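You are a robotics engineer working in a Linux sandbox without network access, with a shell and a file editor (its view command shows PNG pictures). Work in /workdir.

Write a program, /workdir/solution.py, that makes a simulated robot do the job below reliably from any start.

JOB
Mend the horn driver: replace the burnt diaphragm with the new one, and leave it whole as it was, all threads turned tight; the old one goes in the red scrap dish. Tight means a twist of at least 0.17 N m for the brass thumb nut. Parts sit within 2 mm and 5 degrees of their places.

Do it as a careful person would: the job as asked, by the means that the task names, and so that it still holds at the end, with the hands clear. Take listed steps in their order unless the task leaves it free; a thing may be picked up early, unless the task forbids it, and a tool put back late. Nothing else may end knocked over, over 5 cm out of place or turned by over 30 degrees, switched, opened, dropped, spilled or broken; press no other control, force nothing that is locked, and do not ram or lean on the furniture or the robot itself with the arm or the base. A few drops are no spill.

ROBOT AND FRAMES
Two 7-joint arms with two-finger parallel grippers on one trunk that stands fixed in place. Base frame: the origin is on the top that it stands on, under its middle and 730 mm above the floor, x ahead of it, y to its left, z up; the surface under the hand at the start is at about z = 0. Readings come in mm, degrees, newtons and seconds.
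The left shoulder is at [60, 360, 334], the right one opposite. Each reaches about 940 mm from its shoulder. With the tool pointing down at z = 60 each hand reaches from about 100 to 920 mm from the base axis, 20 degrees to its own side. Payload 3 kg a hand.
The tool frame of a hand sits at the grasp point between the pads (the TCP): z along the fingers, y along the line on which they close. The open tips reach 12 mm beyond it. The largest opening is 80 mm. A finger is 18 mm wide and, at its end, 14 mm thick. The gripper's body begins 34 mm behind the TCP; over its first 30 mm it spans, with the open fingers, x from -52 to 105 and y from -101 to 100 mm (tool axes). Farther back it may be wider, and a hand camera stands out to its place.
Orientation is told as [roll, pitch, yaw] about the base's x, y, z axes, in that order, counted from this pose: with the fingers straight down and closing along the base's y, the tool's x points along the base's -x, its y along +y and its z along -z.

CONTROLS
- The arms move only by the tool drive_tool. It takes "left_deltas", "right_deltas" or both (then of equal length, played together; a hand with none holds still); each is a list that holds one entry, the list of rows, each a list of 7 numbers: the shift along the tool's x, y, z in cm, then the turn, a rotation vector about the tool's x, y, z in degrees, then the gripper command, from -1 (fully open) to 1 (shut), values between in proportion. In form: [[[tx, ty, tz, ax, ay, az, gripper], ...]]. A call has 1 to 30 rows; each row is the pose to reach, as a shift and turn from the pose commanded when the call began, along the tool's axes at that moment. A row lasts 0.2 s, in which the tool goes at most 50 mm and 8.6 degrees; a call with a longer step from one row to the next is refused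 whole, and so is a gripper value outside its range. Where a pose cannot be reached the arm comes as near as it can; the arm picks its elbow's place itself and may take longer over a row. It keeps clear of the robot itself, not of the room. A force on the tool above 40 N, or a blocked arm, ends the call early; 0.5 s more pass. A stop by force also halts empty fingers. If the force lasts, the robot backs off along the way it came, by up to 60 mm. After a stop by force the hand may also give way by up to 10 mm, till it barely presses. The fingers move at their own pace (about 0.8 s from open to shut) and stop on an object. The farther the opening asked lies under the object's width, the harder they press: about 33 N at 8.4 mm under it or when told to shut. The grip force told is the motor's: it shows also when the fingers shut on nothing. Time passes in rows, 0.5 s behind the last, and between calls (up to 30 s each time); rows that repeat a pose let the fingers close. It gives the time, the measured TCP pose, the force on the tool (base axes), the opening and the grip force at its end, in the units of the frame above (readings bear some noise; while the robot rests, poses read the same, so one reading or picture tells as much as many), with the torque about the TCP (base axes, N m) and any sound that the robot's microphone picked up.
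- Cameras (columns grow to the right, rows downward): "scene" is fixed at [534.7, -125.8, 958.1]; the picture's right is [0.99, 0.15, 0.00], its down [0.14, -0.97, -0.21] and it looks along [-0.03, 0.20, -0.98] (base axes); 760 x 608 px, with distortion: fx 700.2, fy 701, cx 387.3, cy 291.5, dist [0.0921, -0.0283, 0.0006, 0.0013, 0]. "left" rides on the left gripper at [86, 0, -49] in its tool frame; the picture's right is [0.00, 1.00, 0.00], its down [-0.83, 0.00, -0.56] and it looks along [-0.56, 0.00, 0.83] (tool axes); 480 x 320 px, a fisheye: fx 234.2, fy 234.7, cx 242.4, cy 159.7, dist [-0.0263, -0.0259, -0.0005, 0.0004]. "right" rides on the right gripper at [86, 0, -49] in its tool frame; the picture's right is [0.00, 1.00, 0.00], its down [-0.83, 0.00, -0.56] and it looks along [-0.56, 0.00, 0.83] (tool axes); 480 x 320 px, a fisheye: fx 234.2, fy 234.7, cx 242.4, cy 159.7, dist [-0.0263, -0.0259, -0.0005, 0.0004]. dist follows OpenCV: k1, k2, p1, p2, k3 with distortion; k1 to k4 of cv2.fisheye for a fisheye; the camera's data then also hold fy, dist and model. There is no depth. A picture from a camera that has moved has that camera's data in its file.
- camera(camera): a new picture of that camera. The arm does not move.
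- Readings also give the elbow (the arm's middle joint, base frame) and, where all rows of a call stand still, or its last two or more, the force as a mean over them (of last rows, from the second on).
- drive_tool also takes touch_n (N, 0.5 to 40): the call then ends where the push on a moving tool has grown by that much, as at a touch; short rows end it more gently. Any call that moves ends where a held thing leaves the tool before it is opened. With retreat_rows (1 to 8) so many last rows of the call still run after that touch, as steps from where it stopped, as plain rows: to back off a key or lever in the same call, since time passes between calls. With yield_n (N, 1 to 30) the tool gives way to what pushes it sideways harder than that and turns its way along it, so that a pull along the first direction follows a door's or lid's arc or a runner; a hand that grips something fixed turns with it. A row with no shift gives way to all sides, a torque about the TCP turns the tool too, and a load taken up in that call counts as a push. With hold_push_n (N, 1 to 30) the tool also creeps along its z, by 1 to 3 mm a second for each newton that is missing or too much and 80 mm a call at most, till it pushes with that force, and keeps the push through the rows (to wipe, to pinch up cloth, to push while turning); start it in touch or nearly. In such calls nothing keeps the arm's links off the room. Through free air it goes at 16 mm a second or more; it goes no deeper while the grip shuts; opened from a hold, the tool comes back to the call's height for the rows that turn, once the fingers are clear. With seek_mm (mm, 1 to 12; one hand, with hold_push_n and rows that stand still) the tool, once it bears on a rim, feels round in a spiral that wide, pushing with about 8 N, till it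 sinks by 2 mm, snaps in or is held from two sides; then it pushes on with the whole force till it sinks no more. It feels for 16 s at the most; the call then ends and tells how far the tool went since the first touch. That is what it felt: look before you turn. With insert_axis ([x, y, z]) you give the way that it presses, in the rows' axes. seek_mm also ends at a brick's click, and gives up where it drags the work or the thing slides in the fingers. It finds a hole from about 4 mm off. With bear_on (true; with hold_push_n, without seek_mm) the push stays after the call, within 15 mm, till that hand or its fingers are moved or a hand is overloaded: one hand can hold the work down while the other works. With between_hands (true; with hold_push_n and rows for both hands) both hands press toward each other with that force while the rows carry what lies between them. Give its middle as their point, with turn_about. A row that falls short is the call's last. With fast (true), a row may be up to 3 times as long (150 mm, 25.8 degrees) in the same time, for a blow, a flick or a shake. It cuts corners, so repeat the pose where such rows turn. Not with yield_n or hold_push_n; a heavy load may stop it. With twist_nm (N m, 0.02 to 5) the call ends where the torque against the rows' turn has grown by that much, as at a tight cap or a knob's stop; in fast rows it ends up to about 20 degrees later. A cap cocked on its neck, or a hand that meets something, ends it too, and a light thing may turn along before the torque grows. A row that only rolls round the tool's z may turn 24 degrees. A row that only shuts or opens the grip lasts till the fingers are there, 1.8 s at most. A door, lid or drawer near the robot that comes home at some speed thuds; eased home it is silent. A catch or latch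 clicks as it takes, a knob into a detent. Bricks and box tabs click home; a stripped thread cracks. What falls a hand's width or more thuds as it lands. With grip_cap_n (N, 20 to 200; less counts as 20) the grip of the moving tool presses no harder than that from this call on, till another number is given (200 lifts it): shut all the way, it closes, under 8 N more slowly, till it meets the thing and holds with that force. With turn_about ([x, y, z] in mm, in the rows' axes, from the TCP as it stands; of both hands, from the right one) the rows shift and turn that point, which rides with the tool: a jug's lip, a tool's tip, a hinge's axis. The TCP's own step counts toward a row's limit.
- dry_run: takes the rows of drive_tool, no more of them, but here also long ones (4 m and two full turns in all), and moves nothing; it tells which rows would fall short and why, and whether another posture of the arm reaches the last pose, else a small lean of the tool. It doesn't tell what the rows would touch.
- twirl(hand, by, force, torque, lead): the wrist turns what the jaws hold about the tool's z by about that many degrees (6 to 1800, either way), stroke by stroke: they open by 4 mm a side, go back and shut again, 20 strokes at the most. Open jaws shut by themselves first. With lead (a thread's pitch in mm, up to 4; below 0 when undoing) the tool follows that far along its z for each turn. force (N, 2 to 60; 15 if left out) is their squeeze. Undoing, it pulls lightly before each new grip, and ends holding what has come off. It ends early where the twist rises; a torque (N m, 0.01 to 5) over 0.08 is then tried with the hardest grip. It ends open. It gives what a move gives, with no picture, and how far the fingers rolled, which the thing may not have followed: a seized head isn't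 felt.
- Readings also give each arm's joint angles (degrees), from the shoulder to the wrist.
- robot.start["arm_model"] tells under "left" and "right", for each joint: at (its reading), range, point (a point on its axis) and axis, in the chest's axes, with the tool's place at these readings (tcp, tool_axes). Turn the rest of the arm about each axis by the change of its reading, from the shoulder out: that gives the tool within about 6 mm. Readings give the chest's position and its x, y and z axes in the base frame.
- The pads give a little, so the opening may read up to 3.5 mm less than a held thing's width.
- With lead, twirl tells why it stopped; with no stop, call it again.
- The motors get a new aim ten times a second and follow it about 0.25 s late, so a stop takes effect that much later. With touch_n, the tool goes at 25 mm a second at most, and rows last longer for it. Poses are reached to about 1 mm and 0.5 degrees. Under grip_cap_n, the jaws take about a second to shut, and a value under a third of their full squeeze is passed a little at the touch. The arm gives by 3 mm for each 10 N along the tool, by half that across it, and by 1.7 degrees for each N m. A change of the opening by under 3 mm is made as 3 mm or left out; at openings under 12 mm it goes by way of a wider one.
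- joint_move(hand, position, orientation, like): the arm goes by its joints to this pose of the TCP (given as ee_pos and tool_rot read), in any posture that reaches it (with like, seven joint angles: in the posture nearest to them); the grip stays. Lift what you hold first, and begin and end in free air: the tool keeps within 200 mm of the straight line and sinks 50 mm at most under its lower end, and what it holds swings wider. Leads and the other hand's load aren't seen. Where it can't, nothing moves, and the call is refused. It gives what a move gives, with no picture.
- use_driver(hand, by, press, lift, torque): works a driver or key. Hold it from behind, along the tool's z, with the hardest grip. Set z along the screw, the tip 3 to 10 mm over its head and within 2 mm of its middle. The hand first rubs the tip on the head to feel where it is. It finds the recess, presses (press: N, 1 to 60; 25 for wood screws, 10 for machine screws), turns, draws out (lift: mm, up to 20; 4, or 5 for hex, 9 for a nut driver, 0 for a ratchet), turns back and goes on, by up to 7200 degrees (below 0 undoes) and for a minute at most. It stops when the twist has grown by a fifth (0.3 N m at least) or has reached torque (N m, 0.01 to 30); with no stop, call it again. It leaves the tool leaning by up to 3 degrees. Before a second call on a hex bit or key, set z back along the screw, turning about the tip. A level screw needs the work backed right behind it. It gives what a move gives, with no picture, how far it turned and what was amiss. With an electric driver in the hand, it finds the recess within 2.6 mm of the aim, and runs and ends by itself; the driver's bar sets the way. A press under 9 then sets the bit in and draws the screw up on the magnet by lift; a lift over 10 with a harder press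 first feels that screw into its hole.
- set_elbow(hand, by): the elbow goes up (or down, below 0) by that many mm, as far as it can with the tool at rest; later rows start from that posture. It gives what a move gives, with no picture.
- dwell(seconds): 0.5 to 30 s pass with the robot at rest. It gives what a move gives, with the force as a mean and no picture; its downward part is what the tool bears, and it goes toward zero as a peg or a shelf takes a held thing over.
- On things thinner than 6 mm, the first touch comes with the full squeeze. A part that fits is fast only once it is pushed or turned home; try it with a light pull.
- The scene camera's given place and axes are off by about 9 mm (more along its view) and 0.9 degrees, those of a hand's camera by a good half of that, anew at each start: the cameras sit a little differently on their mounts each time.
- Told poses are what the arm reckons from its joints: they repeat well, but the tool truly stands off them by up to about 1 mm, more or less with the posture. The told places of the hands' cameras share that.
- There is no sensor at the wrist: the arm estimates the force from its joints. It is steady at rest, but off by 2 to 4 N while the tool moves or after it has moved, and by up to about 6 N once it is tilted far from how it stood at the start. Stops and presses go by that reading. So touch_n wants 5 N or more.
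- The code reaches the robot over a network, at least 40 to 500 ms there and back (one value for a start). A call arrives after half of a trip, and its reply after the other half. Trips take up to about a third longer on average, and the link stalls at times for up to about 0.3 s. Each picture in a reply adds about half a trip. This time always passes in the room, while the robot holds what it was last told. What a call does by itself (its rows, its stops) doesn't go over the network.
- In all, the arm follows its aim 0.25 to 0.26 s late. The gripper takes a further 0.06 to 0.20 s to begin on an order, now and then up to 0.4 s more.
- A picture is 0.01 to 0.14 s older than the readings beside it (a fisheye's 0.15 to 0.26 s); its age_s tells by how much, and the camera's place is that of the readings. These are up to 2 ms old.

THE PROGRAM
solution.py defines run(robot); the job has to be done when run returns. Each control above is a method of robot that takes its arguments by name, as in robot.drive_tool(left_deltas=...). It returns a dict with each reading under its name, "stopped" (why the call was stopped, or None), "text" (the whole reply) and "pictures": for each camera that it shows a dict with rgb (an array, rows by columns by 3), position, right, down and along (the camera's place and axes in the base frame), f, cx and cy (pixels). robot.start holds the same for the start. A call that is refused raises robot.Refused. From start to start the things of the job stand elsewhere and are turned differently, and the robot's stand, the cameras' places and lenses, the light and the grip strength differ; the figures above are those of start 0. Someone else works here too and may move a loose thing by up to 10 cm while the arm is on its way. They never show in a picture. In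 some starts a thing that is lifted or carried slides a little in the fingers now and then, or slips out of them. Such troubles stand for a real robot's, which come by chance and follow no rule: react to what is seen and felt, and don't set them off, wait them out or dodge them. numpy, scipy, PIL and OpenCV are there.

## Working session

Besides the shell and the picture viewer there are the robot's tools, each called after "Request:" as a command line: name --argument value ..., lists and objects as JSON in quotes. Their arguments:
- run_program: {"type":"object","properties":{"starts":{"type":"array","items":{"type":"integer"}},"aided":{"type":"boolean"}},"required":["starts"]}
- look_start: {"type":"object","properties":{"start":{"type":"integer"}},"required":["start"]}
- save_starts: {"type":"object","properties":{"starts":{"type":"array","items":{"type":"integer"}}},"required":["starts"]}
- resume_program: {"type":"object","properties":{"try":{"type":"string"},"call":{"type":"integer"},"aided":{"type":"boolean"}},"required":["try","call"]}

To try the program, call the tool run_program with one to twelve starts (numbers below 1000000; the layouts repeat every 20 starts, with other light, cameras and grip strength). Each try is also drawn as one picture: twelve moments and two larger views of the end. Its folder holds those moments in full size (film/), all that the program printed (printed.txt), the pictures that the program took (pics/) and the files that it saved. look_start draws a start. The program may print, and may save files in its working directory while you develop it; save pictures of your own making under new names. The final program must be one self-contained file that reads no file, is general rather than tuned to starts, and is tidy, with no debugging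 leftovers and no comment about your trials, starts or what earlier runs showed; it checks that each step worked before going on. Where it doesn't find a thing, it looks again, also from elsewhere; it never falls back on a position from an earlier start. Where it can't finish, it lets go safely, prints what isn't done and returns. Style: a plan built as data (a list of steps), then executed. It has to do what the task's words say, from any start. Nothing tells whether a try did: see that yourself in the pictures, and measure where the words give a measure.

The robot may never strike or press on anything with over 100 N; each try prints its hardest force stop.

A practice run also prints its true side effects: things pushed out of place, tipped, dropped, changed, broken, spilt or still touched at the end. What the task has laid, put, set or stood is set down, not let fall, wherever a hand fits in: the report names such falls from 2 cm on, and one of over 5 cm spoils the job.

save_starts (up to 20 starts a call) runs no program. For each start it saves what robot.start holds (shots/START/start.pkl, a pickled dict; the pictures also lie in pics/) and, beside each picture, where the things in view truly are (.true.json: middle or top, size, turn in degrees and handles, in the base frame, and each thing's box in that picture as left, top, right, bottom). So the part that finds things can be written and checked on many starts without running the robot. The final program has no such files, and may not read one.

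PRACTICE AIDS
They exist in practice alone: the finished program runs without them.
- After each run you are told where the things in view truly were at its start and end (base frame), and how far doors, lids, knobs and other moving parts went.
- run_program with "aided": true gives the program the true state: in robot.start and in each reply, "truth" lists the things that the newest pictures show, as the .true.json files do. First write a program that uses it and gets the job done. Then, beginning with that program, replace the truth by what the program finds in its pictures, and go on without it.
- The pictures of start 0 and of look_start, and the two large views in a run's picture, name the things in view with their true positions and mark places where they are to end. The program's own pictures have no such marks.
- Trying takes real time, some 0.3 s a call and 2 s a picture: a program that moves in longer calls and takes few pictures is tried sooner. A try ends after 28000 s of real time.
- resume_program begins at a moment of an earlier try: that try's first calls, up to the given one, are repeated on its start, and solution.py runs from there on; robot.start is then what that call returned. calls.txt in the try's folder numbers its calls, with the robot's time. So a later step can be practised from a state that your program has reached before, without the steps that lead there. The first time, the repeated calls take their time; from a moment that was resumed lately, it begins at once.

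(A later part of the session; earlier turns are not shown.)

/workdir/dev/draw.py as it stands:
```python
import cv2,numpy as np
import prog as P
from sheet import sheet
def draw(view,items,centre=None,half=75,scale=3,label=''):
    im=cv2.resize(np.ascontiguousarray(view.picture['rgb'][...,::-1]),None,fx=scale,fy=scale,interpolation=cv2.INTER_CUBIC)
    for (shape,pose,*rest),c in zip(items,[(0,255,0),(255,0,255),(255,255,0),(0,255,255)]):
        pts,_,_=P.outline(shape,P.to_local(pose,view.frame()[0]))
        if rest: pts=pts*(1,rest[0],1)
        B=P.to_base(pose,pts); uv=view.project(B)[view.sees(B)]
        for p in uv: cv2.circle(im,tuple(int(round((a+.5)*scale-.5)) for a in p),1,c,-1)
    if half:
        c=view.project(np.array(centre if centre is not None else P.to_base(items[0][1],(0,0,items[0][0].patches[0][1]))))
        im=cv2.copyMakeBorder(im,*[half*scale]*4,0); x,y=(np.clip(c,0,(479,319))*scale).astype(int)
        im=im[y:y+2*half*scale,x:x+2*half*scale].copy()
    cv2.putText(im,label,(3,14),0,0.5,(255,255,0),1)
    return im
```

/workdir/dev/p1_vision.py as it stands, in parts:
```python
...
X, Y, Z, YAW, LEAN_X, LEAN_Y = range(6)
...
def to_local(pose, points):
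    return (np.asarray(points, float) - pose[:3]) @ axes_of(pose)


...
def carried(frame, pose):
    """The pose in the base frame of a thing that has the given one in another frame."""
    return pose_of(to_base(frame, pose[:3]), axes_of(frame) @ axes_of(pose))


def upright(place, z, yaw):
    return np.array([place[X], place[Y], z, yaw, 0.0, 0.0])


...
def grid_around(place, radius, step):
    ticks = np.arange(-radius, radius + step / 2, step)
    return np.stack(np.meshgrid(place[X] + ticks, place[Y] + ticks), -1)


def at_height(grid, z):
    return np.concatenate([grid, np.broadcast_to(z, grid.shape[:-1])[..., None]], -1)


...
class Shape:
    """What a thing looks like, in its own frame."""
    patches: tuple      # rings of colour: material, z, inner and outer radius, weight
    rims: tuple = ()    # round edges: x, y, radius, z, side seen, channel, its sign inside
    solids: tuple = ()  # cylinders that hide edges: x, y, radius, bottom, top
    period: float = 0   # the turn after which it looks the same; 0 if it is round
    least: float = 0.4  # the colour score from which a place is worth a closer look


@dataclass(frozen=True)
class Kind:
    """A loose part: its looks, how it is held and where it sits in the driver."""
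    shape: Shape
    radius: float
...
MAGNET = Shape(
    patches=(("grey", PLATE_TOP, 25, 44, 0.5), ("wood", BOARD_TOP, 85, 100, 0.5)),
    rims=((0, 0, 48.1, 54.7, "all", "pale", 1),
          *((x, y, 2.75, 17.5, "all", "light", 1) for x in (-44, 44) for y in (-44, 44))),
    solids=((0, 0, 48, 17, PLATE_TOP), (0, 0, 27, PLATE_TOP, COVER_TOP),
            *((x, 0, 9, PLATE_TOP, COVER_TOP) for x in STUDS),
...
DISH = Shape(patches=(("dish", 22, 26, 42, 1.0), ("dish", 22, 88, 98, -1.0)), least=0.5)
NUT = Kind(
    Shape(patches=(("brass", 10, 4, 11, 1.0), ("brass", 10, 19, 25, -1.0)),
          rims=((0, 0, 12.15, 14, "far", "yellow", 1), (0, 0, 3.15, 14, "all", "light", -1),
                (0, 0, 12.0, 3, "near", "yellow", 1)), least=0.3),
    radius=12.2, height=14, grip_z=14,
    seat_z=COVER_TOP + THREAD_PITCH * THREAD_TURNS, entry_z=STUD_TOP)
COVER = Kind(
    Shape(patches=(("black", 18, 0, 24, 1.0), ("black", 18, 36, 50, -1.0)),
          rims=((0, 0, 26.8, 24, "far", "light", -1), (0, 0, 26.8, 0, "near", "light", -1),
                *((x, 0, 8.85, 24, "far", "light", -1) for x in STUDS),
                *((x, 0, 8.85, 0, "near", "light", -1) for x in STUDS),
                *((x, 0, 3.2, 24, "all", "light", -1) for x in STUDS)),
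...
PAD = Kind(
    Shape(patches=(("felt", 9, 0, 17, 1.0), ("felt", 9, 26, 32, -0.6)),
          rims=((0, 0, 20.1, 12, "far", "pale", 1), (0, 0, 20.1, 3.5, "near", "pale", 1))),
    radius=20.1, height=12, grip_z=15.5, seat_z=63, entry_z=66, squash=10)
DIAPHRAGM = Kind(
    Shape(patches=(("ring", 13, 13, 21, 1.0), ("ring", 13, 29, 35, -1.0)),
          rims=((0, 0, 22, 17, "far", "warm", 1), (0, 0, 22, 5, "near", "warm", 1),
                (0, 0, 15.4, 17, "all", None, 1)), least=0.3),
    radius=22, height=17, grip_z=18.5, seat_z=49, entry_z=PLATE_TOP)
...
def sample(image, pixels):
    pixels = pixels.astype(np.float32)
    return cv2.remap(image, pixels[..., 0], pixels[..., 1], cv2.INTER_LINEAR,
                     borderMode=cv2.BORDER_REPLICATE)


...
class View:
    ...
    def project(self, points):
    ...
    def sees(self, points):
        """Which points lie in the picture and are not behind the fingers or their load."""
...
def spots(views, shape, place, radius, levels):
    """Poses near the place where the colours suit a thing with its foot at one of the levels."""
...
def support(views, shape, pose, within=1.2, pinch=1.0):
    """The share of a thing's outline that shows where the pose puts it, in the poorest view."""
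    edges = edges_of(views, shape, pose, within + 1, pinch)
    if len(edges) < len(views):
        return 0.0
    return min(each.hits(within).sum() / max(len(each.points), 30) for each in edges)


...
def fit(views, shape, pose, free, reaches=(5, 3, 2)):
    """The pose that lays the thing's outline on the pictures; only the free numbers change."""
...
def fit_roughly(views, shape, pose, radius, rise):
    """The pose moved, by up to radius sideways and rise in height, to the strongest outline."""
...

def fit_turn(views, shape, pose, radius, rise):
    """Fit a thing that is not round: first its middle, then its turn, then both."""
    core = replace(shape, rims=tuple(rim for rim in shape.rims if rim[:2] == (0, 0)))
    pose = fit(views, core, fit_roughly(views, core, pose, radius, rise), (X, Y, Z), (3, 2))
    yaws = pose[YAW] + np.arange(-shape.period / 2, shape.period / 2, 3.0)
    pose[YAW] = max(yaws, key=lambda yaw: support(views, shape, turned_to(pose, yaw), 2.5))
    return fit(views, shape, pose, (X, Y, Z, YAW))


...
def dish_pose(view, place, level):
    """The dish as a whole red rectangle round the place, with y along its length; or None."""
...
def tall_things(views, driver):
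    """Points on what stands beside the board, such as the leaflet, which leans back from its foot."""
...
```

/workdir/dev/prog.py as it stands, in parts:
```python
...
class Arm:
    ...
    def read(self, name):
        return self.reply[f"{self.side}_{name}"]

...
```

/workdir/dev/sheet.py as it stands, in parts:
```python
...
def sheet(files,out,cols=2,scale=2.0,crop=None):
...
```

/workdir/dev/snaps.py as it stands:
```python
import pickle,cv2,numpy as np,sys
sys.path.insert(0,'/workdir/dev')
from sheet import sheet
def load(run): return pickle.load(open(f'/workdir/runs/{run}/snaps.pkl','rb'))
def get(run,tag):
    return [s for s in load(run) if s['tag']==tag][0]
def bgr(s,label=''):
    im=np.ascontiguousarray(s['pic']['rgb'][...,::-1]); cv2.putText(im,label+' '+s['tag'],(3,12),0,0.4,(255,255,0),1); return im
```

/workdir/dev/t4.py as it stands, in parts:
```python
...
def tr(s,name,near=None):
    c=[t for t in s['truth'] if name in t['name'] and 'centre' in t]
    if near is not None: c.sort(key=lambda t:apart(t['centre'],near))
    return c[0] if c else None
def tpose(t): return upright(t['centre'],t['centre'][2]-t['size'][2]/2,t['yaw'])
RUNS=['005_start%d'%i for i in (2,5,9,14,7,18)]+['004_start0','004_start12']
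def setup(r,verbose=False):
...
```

```bash
cd /workdir/dev && python3 - <<'EOF'
s=open('p1_vision.py').read()
def rep(a,b):
    global s
    assert s.count(a)==1,a
    s=s.replace(a,b)
rep('(0, 0, 22, 5, "near", "warm", 1)','(0, 0, 21.5, 6, "near", "warm", 1)')
rep('''    core = replace(shape, rims=tuple(rim for rim in shape.rims if rim[:2] == (0, 0)))
    pose = fit(views, core, fit_roughly(views, core, pose, radius, rise), (X, Y, Z), (3, 2))
''','''    pose = fit_middle(views, shape, pose, radius, rise)
''')
rep('''def fit_turn(''','''def fit_middle(views, shape, pose, radius, rise):
    """Fit the place of a thing by the rims round its axis."""
    pose = fit_roughly(views, shape.core, pose, radius, rise)
    return fit(views, shape.core, pose, (X, Y, Z), (3, 2))


def fit_turn(''')
rep('''closer look

''','''closer look

    @property
    def core(self):
        return replace(self, rims=tuple(rim for rim in self.rims if rim[:2] == (0, 0)), period=0)

''')
open('p1_vision.py','w').write(s)
EOF
cat p1_vision.py p2_job.py > prog.py; cat > t8.py <<'EOF'
from t4 import *
from draw import *
ims=[]
for r in RUNS[:5]:
    G,V,d,views=setup(r)
    for tag,kind,name in (('new held over',DIAPHRAGM,'new dia'),('new over',DIAPHRAGM,'new dia'),('pad held over',PAD,'pad'),('cover held over',COVER,'cover'),('n0 held over',NUT,'nut'),('n1 held over',NUT,'nut')):
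        v=V(tag); t=tr(G[tag],name,v.hand); tp=tpose(t); rel=to_local(v.hand,tp[:3])
        pinch=min(1,v.opening/(2*kind.radius)) if kind.squash else 1
        zs=np.arange(-5,5.1,1); hold=np.r_[rel[0],0,rel[2],0,0,0]
        sh=[support([v],kind.shape,carried(v.hand,hold+(0,0,z,0,0,0)),1.0,pinch) for z in zs]
        print(r[4:],tag,rel.round(1),np.array(sh))
        ims.append(draw(v,[(kind.shape,carried(v.hand,hold),pinch)],half=90,scale=2,label=r[9:]+tag))
    # driver with a load
    for tag,kind,gz in (('new held over',DIAPHRAGM,19.5),('pad held over',PAD,16),('cover held over',COVER,21),('n0 held over',NUT,14.5),('n1 held over',NUT,14.5)):
        v=V(tag,(kind.radius+2,6+gz)); t=tr(G[tag],'magnet')
        p=fit_turn([v],MAGNET,d,15,0); p=fit([v],MAGNET,upright(p,d[Z],p[YAW]),(X,Y,YAW),(3,2))
        print('   driver',tag,p[:4],t['centre'],round(support([v],MAGNET,p),2))
    for tag in ('dish view','dish view2','dish after'):
        t=tr(G[tag],'dish'); print('   dish',dish_pose(V(tag),np.array(t['centre'])+10,0.),t['centre'],t['yaw'],[a[:2] for a in spots([V(tag)],DISH,upright(t['centre'],0,0),200,[0])])
    T=tall_things(views,d); L=to_local(d,T); print('   tall',len(T),L.min(0),L.max(0), 'nearest v',L[np.abs(L[:,0])<100][:,1].min())
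sheet(ims,'../pics/s.png',6,0.85)
EOF
python3 t8.py
```

```text
start2 new held over [  0.1   0.  -25.1] [0.23 0.26 0.2  0.15 0.34 0.62 0.28 0.19 0.24 0.37 0.24]
start2 new over [  0.    0.1 -24.7] [0.25 0.26 0.2  0.19 0.5  0.56 0.15 0.15 0.27 0.21 0.15]
start2 pad held over [ -0.3   0.4 -15.4] [0.27 0.23 0.21 0.25 0.42 0.79 0.19 0.17 0.12 0.33 0.23]
start2 cover held over [  0.5   0.4 -19.7] [0.06 0.12 0.18 0.14 0.29 0.56 0.27 0.27 0.3  0.26 0.24]
start2 n0 held over [  0.1   0.4 -13.6] [0.08 0.1  0.08 0.08 0.08 0.1  0.7  0.3  0.2  0.16 0.16]
start2 n1 held over [  0.2  -0.1 -14.4] [0.1  0.08 0.12 0.19 0.12 0.56 0.38 0.12 0.12 0.21 0.17]
   driver new held over [417.53   5.94   0.34  44.86] [417.0, 6.0, 51.0] 0.97
   driver pad held over [417.93   5.38   0.34  44.81] [417.0, 6.0, 51.0] 0.99
   driver cover held over [417.76   5.72   0.34  44.78] [417.0, 6.0, 51.0] 1.0
   driver n0 held over [418.04   5.22   0.34  44.86] [417.0, 6.0, 51.0] 1.0
   driver n1 held over [416.72   4.94   0.34  44.99] [417.0, 5.0, 51.0] 1.0
   dish [575. 156.   0.  45.   0.   0.] [575.0, 157.0, 20.0] 45.0 [array([577., 151.])]
   dish [575. 156.   0.  45.   0.   0.] [575.0, 157.0, 20.0] 45.0 [array([577., 153.])]
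   dish [576.5 157.5   0.   45.    0.    0. ] [575.0, 157.0, 20.0] 45.0 [array([579., 159.])]
   tall 4187 [-198.53  -12.23   13.99] [636.38 636.38 264.66] nearest v 200.14486892552853
start5 new held over [  0.   -0.6 -19.2] [0.22 0.26 0.2  0.19 0.57 0.4  0.38 0.2  0.3  0.44 0.3 ]
start5 new over [ -0.5  -0.6 -19.6] [0.3  0.22 0.16 0.23 0.24 0.43 0.44 0.26 0.21 0.29 0.31]
start5 pad held over [ -0.5  -0.  -16. ] [0.18 0.24 0.18 0.24 0.37 0.61 0.51 0.06 0.2  0.2  0.14]
start5 cover held over [ -0.7  -0.4 -21. ] [0.14 0.18 0.32 0.17 0.16 0.2  0.45 0.18 0.21 0.24 0.29]
start5 n0 held over [  0.4  -0.1 -14.4] [0.08 0.14 0.06 0.12 0.24 0.16 0.66 0.54 0.22 0.16 0.16]
start5 n1 held over [  0.5  -0.3 -14.1] [0.12 0.04 0.1  0.06 0.16 0.46 0.7  0.16 0.22 0.22 0.26]
   driver new held over [416.41   6.67   0.43  45.39] [417.0, 7.0, 51.0] 0.98
   driver pad held over [416.44   6.57   0.43  45.4 ] [417.0, 7.0, 51.0] 1.0
   driver cover held over [416.39   6.97   0.43  45.48] [417.0, 7.0, 51.0] 0.97
   driver n0 held over [416.66   6.96   0.43  45.39] [417.0, 7.0, 51.0] 0.98
   driver n1 held over [415.36   7.02   0.43  45.23] [416.0, 7.0, 51.0] 0.99
   dish [574. 157.   0.  45.   0.   0.] [575.0, 157.0, 20.0] 45.0 [array([577., 153.])]
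   dish [575.5 158.5   0.   45.    0.    0. ] [575.0, 157.0, 20.0] 45.0 [array([573., 155.])]
   dish [575. 158.   0.  45.   0.   0.] [575.0, 157.0, 20.0] 45.0 [array([575., 159.])]
   tall 3477 [-227.67  -14.93   13.89] [636.39 539.16 264.57] nearest v 211.80163365456372
start9 new held over [ -0.2  -0.5 -19.4] [0.11 0.19 0.2  0.24 0.47 0.4  0.36 0.2  0.2  0.36 0.28]
start9 new over [ -0.7   0.1 -19.7] [0.16 0.19 0.21 0.19 0.21 0.58 0.4  0.41 0.18 0.21 0.3 ]
start9 pad held over [  0.1  -0.3 -17.2] [0.16 0.18 0.16 0.16 0.35 0.53 0.63 0.16 0.18 0.18 0.12]
start9 cover held over [  0.4  -0.1 -20.7] [0.05 0.1  0.17 0.13 0.19 0.56 0.42 0.2  0.23 0.22 0.15]
start9 n0 held over [  0.5   0.4 -14.3] [0.08 0.12 0.12 0.08 0.16 0.8  0.4  0.14 0.1  0.16 0.18]
start9 n1 held over [  0.7   0.1 -14.8] [0.   0.02 0.08 0.04 0.06 0.14 0.71 0.43 0.06 0.08 0.16]
   driver new held over [417.74   7.03   0.4   45.47] [418.0, 7.0, 51.0] 1.0
   driver pad held over [417.53   7.05   0.4   45.42] [417.0, 7.0, 51.0] 1.0
   driver cover held over [417.85   7.17   0.4   45.45] [418.0, 7.0, 51.0] 0.99
   driver n0 held over [417.22   7.49   0.4   45.37] [418.0, 7.0, 51.0] 1.0
   driver n1 held over [417.47   6.86   0.4   45.47] [417.0, 7.0, 51.0] 1.0
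   dish [574. 157.   0.  45.   0.   0.] [575.0, 158.0, 20.0] 45.0 [array([571., 160.])]
   dish [574. 157.   0.  45.   0.   0.] [575.0, 158.0, 20.0] 45.0 [array([573., 156.])]
   dish [573.8  156.74   0.    46.33   0.     0.  ] [575.0, 158.0, 20.0] 45.0 [array([577., 158.])]
   tall 4173 [-227.43  -19.51   13.93] [636.39 636.39 264.6 ] nearest v 207.83546962994515
start14 new held over [  0.    0.1 -20.3] [0.21 0.18 0.12 0.17 0.64 0.68 0.3  0.14 0.17 0.32 0.26]
start14 new over [  0.5   0.4 -20.2] [0.24 0.14 0.13 0.18 0.63 0.48 0.27 0.18 0.24 0.33 0.25]
start14 pad held over [  0.2  -0.1 -16.6] [0.14 0.22 0.24 0.3  0.44 0.62 0.18 0.08 0.16 0.1  0.12]
start14 cover held over [  0.   -0.3 -20.4] [0.18 0.17 0.1  0.12 0.35 0.72 0.24 0.23 0.26 0.2  0.23]
start14 n0 held over [  0.4   0.1 -15.5] [0.06 0.06 0.04 0.06 0.15 0.92 0.5  0.12 0.17 0.19 0.23]
start14 n1 held over [ -0.1   0.7 -14.3] [0.21 0.17 0.12 0.1  0.19 0.96 0.35 0.12 0.21 0.25 0.25]
   driver new held over [416.92   6.62   0.19  45.17] [417.0, 7.0, 51.0] 1.0
   driver pad held over [416.95   6.11   0.19  45.16] [417.0, 7.0, 51.0] 1.0
   driver cover held over [417.26   6.42   0.19  45.23] [417.0, 7.0, 51.0] 0.99
   driver n0 held over [417.02   6.14   0.19  45.2 ] [417.0, 7.0, 51.0] 0.99
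   driver n1 held over [415.96   6.35   0.19  44.99] [416.0, 7.0, 51.0] 0.99
   dish [492.08 150.87   0.    77.47   0.     0.  ] [492.0, 151.0, 20.0] 77.0 [array([490., 147.])]
   dish [487.67 149.58   0.    76.87   0.     0.  ] [492.0, 151.0, 20.0] 77.0 [array([484., 149.])]
   dish [492.04 148.66   0.    77.47   0.     0.  ] [492.0, 151.0, 20.0] 77.0 [array([494., 149.])]
   tall 3625 [-220.1  -398.74   14.14] [369.44 538.69 264.81] nearest v -398.7443396925173
start7 new held over [ -0.3   0.  -20.7] [0.14 0.17 0.12 0.09 0.24 0.59 0.3  0.14 0.17 0.36 0.23]
start7 new over [  0.    0.  -21.1] [0.21 0.21 0.15 0.12 0.15 0.58 0.38 0.13 0.14 0.26 0.3 ]
start7 pad held over [ -0.1  -0.2 -15.5] [0.18 0.12 0.14 0.2  0.38 0.76 0.26 0.18 0.28 0.22 0.14]
start7 cover held over [ -1.3   0.2 -21.4] [0.06 0.05 0.09 0.1  0.09 0.14 0.58 0.37 0.18 0.23 0.18]
start7 n0 held over [ -0.4  -0.4 -13.8] [0.06 0.04 0.06 0.1  0.12 0.47 0.69 0.16 0.08 0.12 0.18]
start7 n1 held over [  0.8   0.  -14.3] [0.04 0.08 0.02 0.04 0.14 0.27 0.59 0.16 0.14 0.2  0.16]
   driver new held over [416.75   6.3    0.43  45.28] [417.0, 6.0, 51.0] 0.99
   driver pad held over [416.78   6.23   0.43  45.28] [417.0, 6.0, 51.0] 0.98
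   driver cover held over [416.62   6.46   0.43  45.27] [417.0, 6.0, 51.0] 0.98
   driver n0 held over [416.91   6.33   0.43  45.2 ] [417.0, 6.0, 51.0] 0.99
   driver n1 held over [417.15   5.62   0.43  45.42] [417.0, 6.0, 51.0] 0.99
   dish [577. 156.   0.  45.   0.   0.] [575.0, 157.0, 20.0] 45.0 [array([575., 153.])]
   dish [578. 154.   0.  45.   0.   0.] [575.0, 157.0, 20.0] 45.0 [array([581., 145.])]
   dish [577.5 154.5   0.   45.    0.    0. ] [575.0, 157.0, 20.0] 45.0 [array([577., 157.])]
   tall 4393 [-233.85   -3.45   13.9 ] [636.4  636.4  264.57] nearest v 148.36983964989182
```

View /workdir/pics/s.png

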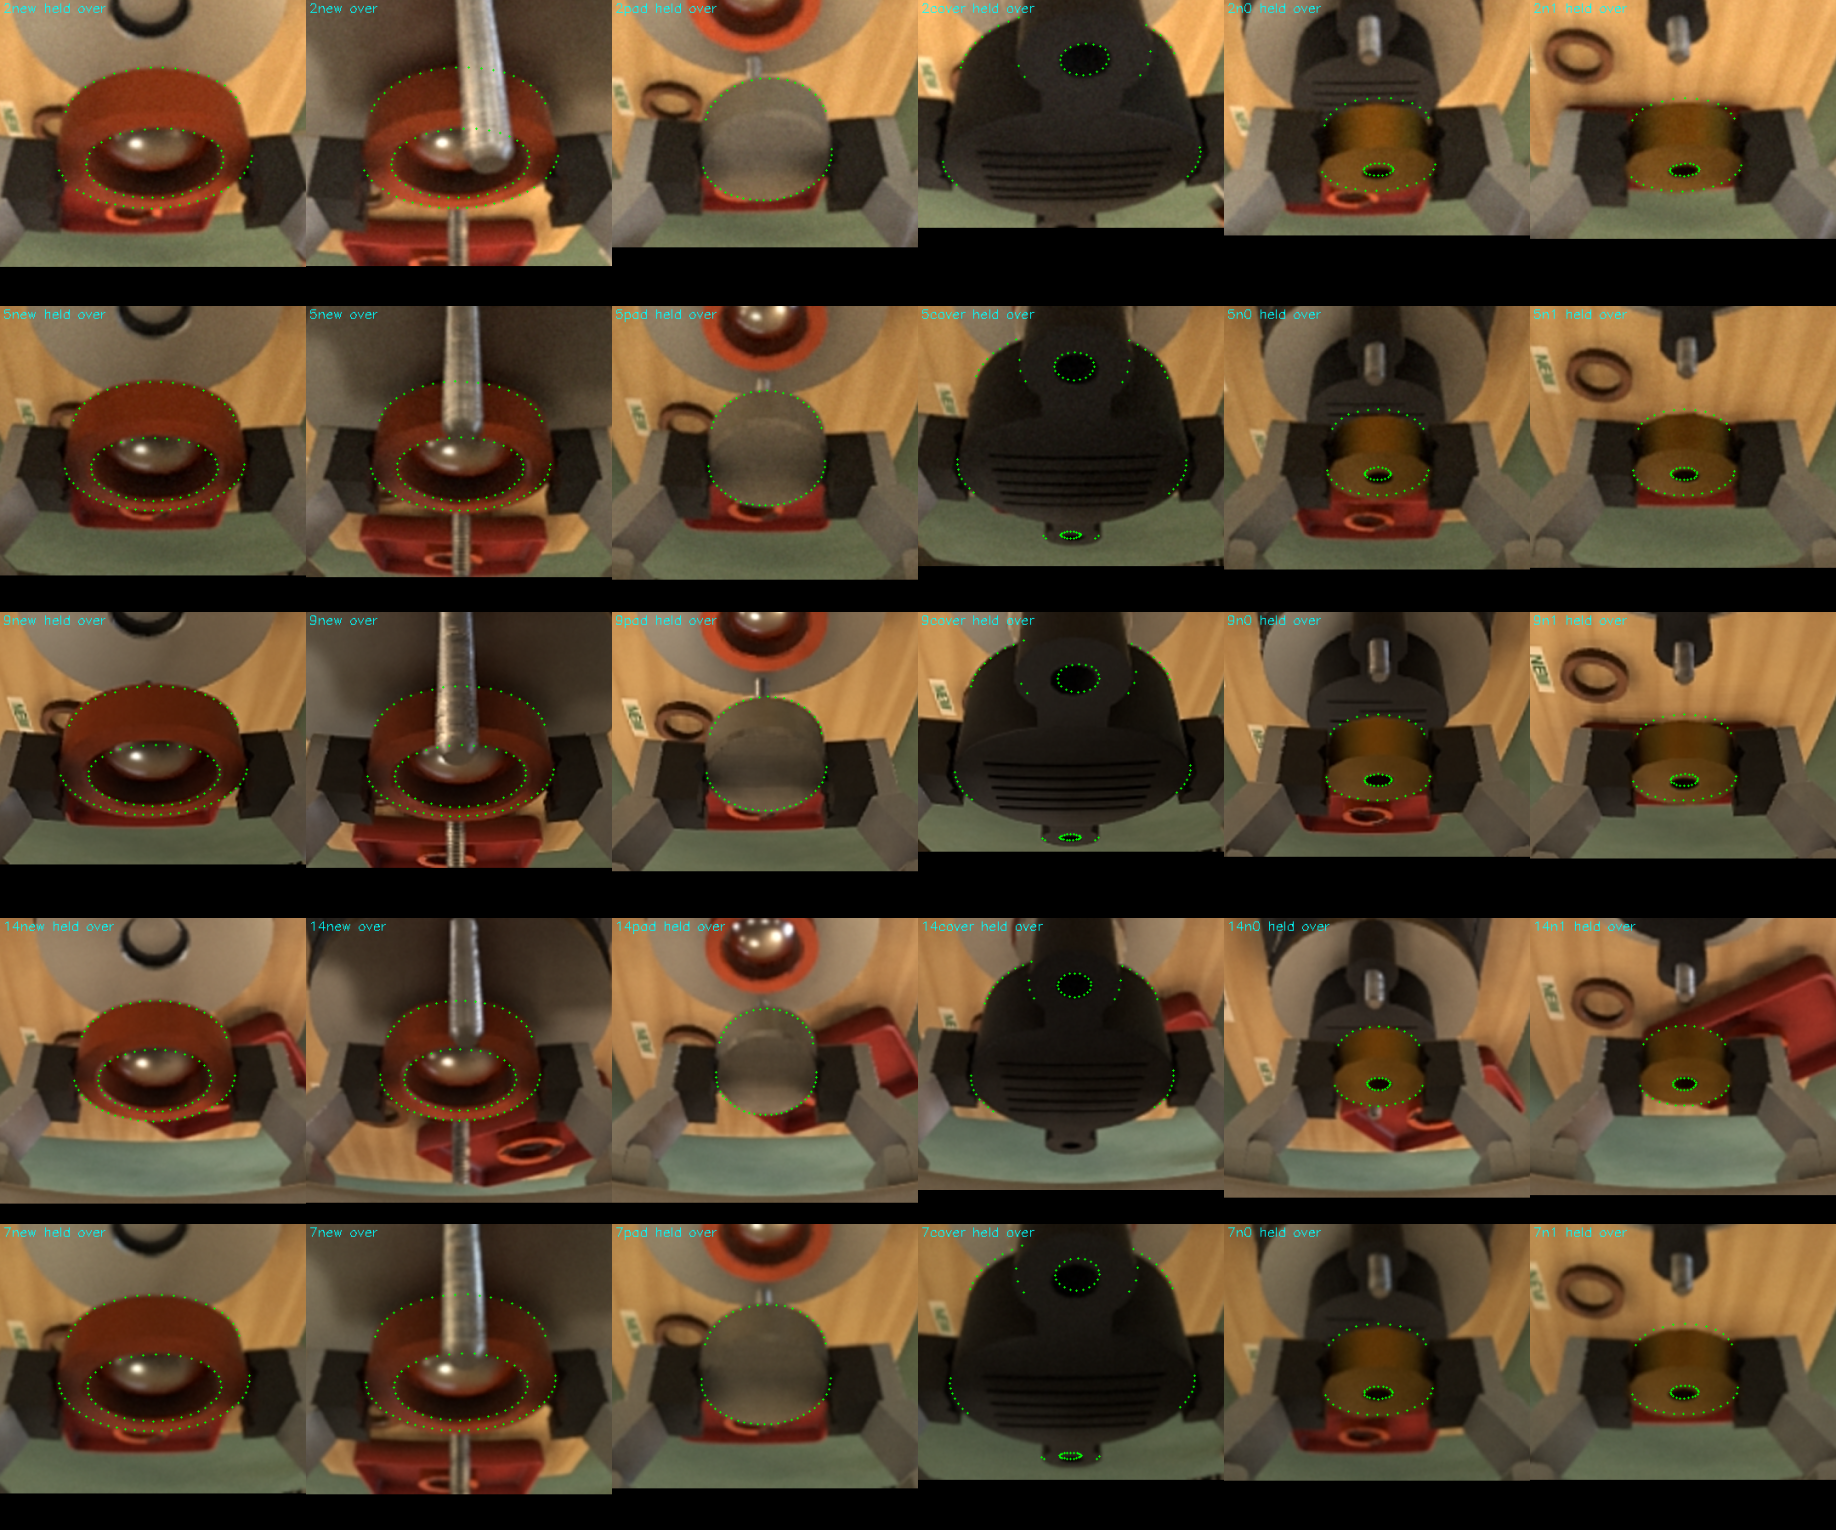

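```bash
cd /workdir/dev && cat > t9.py <<'EOF'
from t4 import *
ims=[]
for r in RUNS[:6]:
    G,V,d,views=setup(r)
    T=tall_things(views,d)
    g=at_height(grid_around(d,450,2),0.)
    acc=np.zeros(g.shape,np.float32); n=np.zeros(g.shape[:2])+1e-6
    for v in views:
        s=v.sees(g); acc+=sample(v.rgb,v.project(g))*s[...,None]; n+=s
    im=np.ascontiguousarray((acc/n[...,None])[...,::-1]).astype(np.uint8)
    for p in T: cv2.circle(im,tuple(((p[:2]-g[0,0,:2])/2).astype(int)),0,(255,int(p[2]*.95),0),-1)
    ims.append(im[::-1].copy())
sheet(ims,'../pics/s.png',3,1.3)
EOF
python3 t9.py
```

```text
(no output)
```

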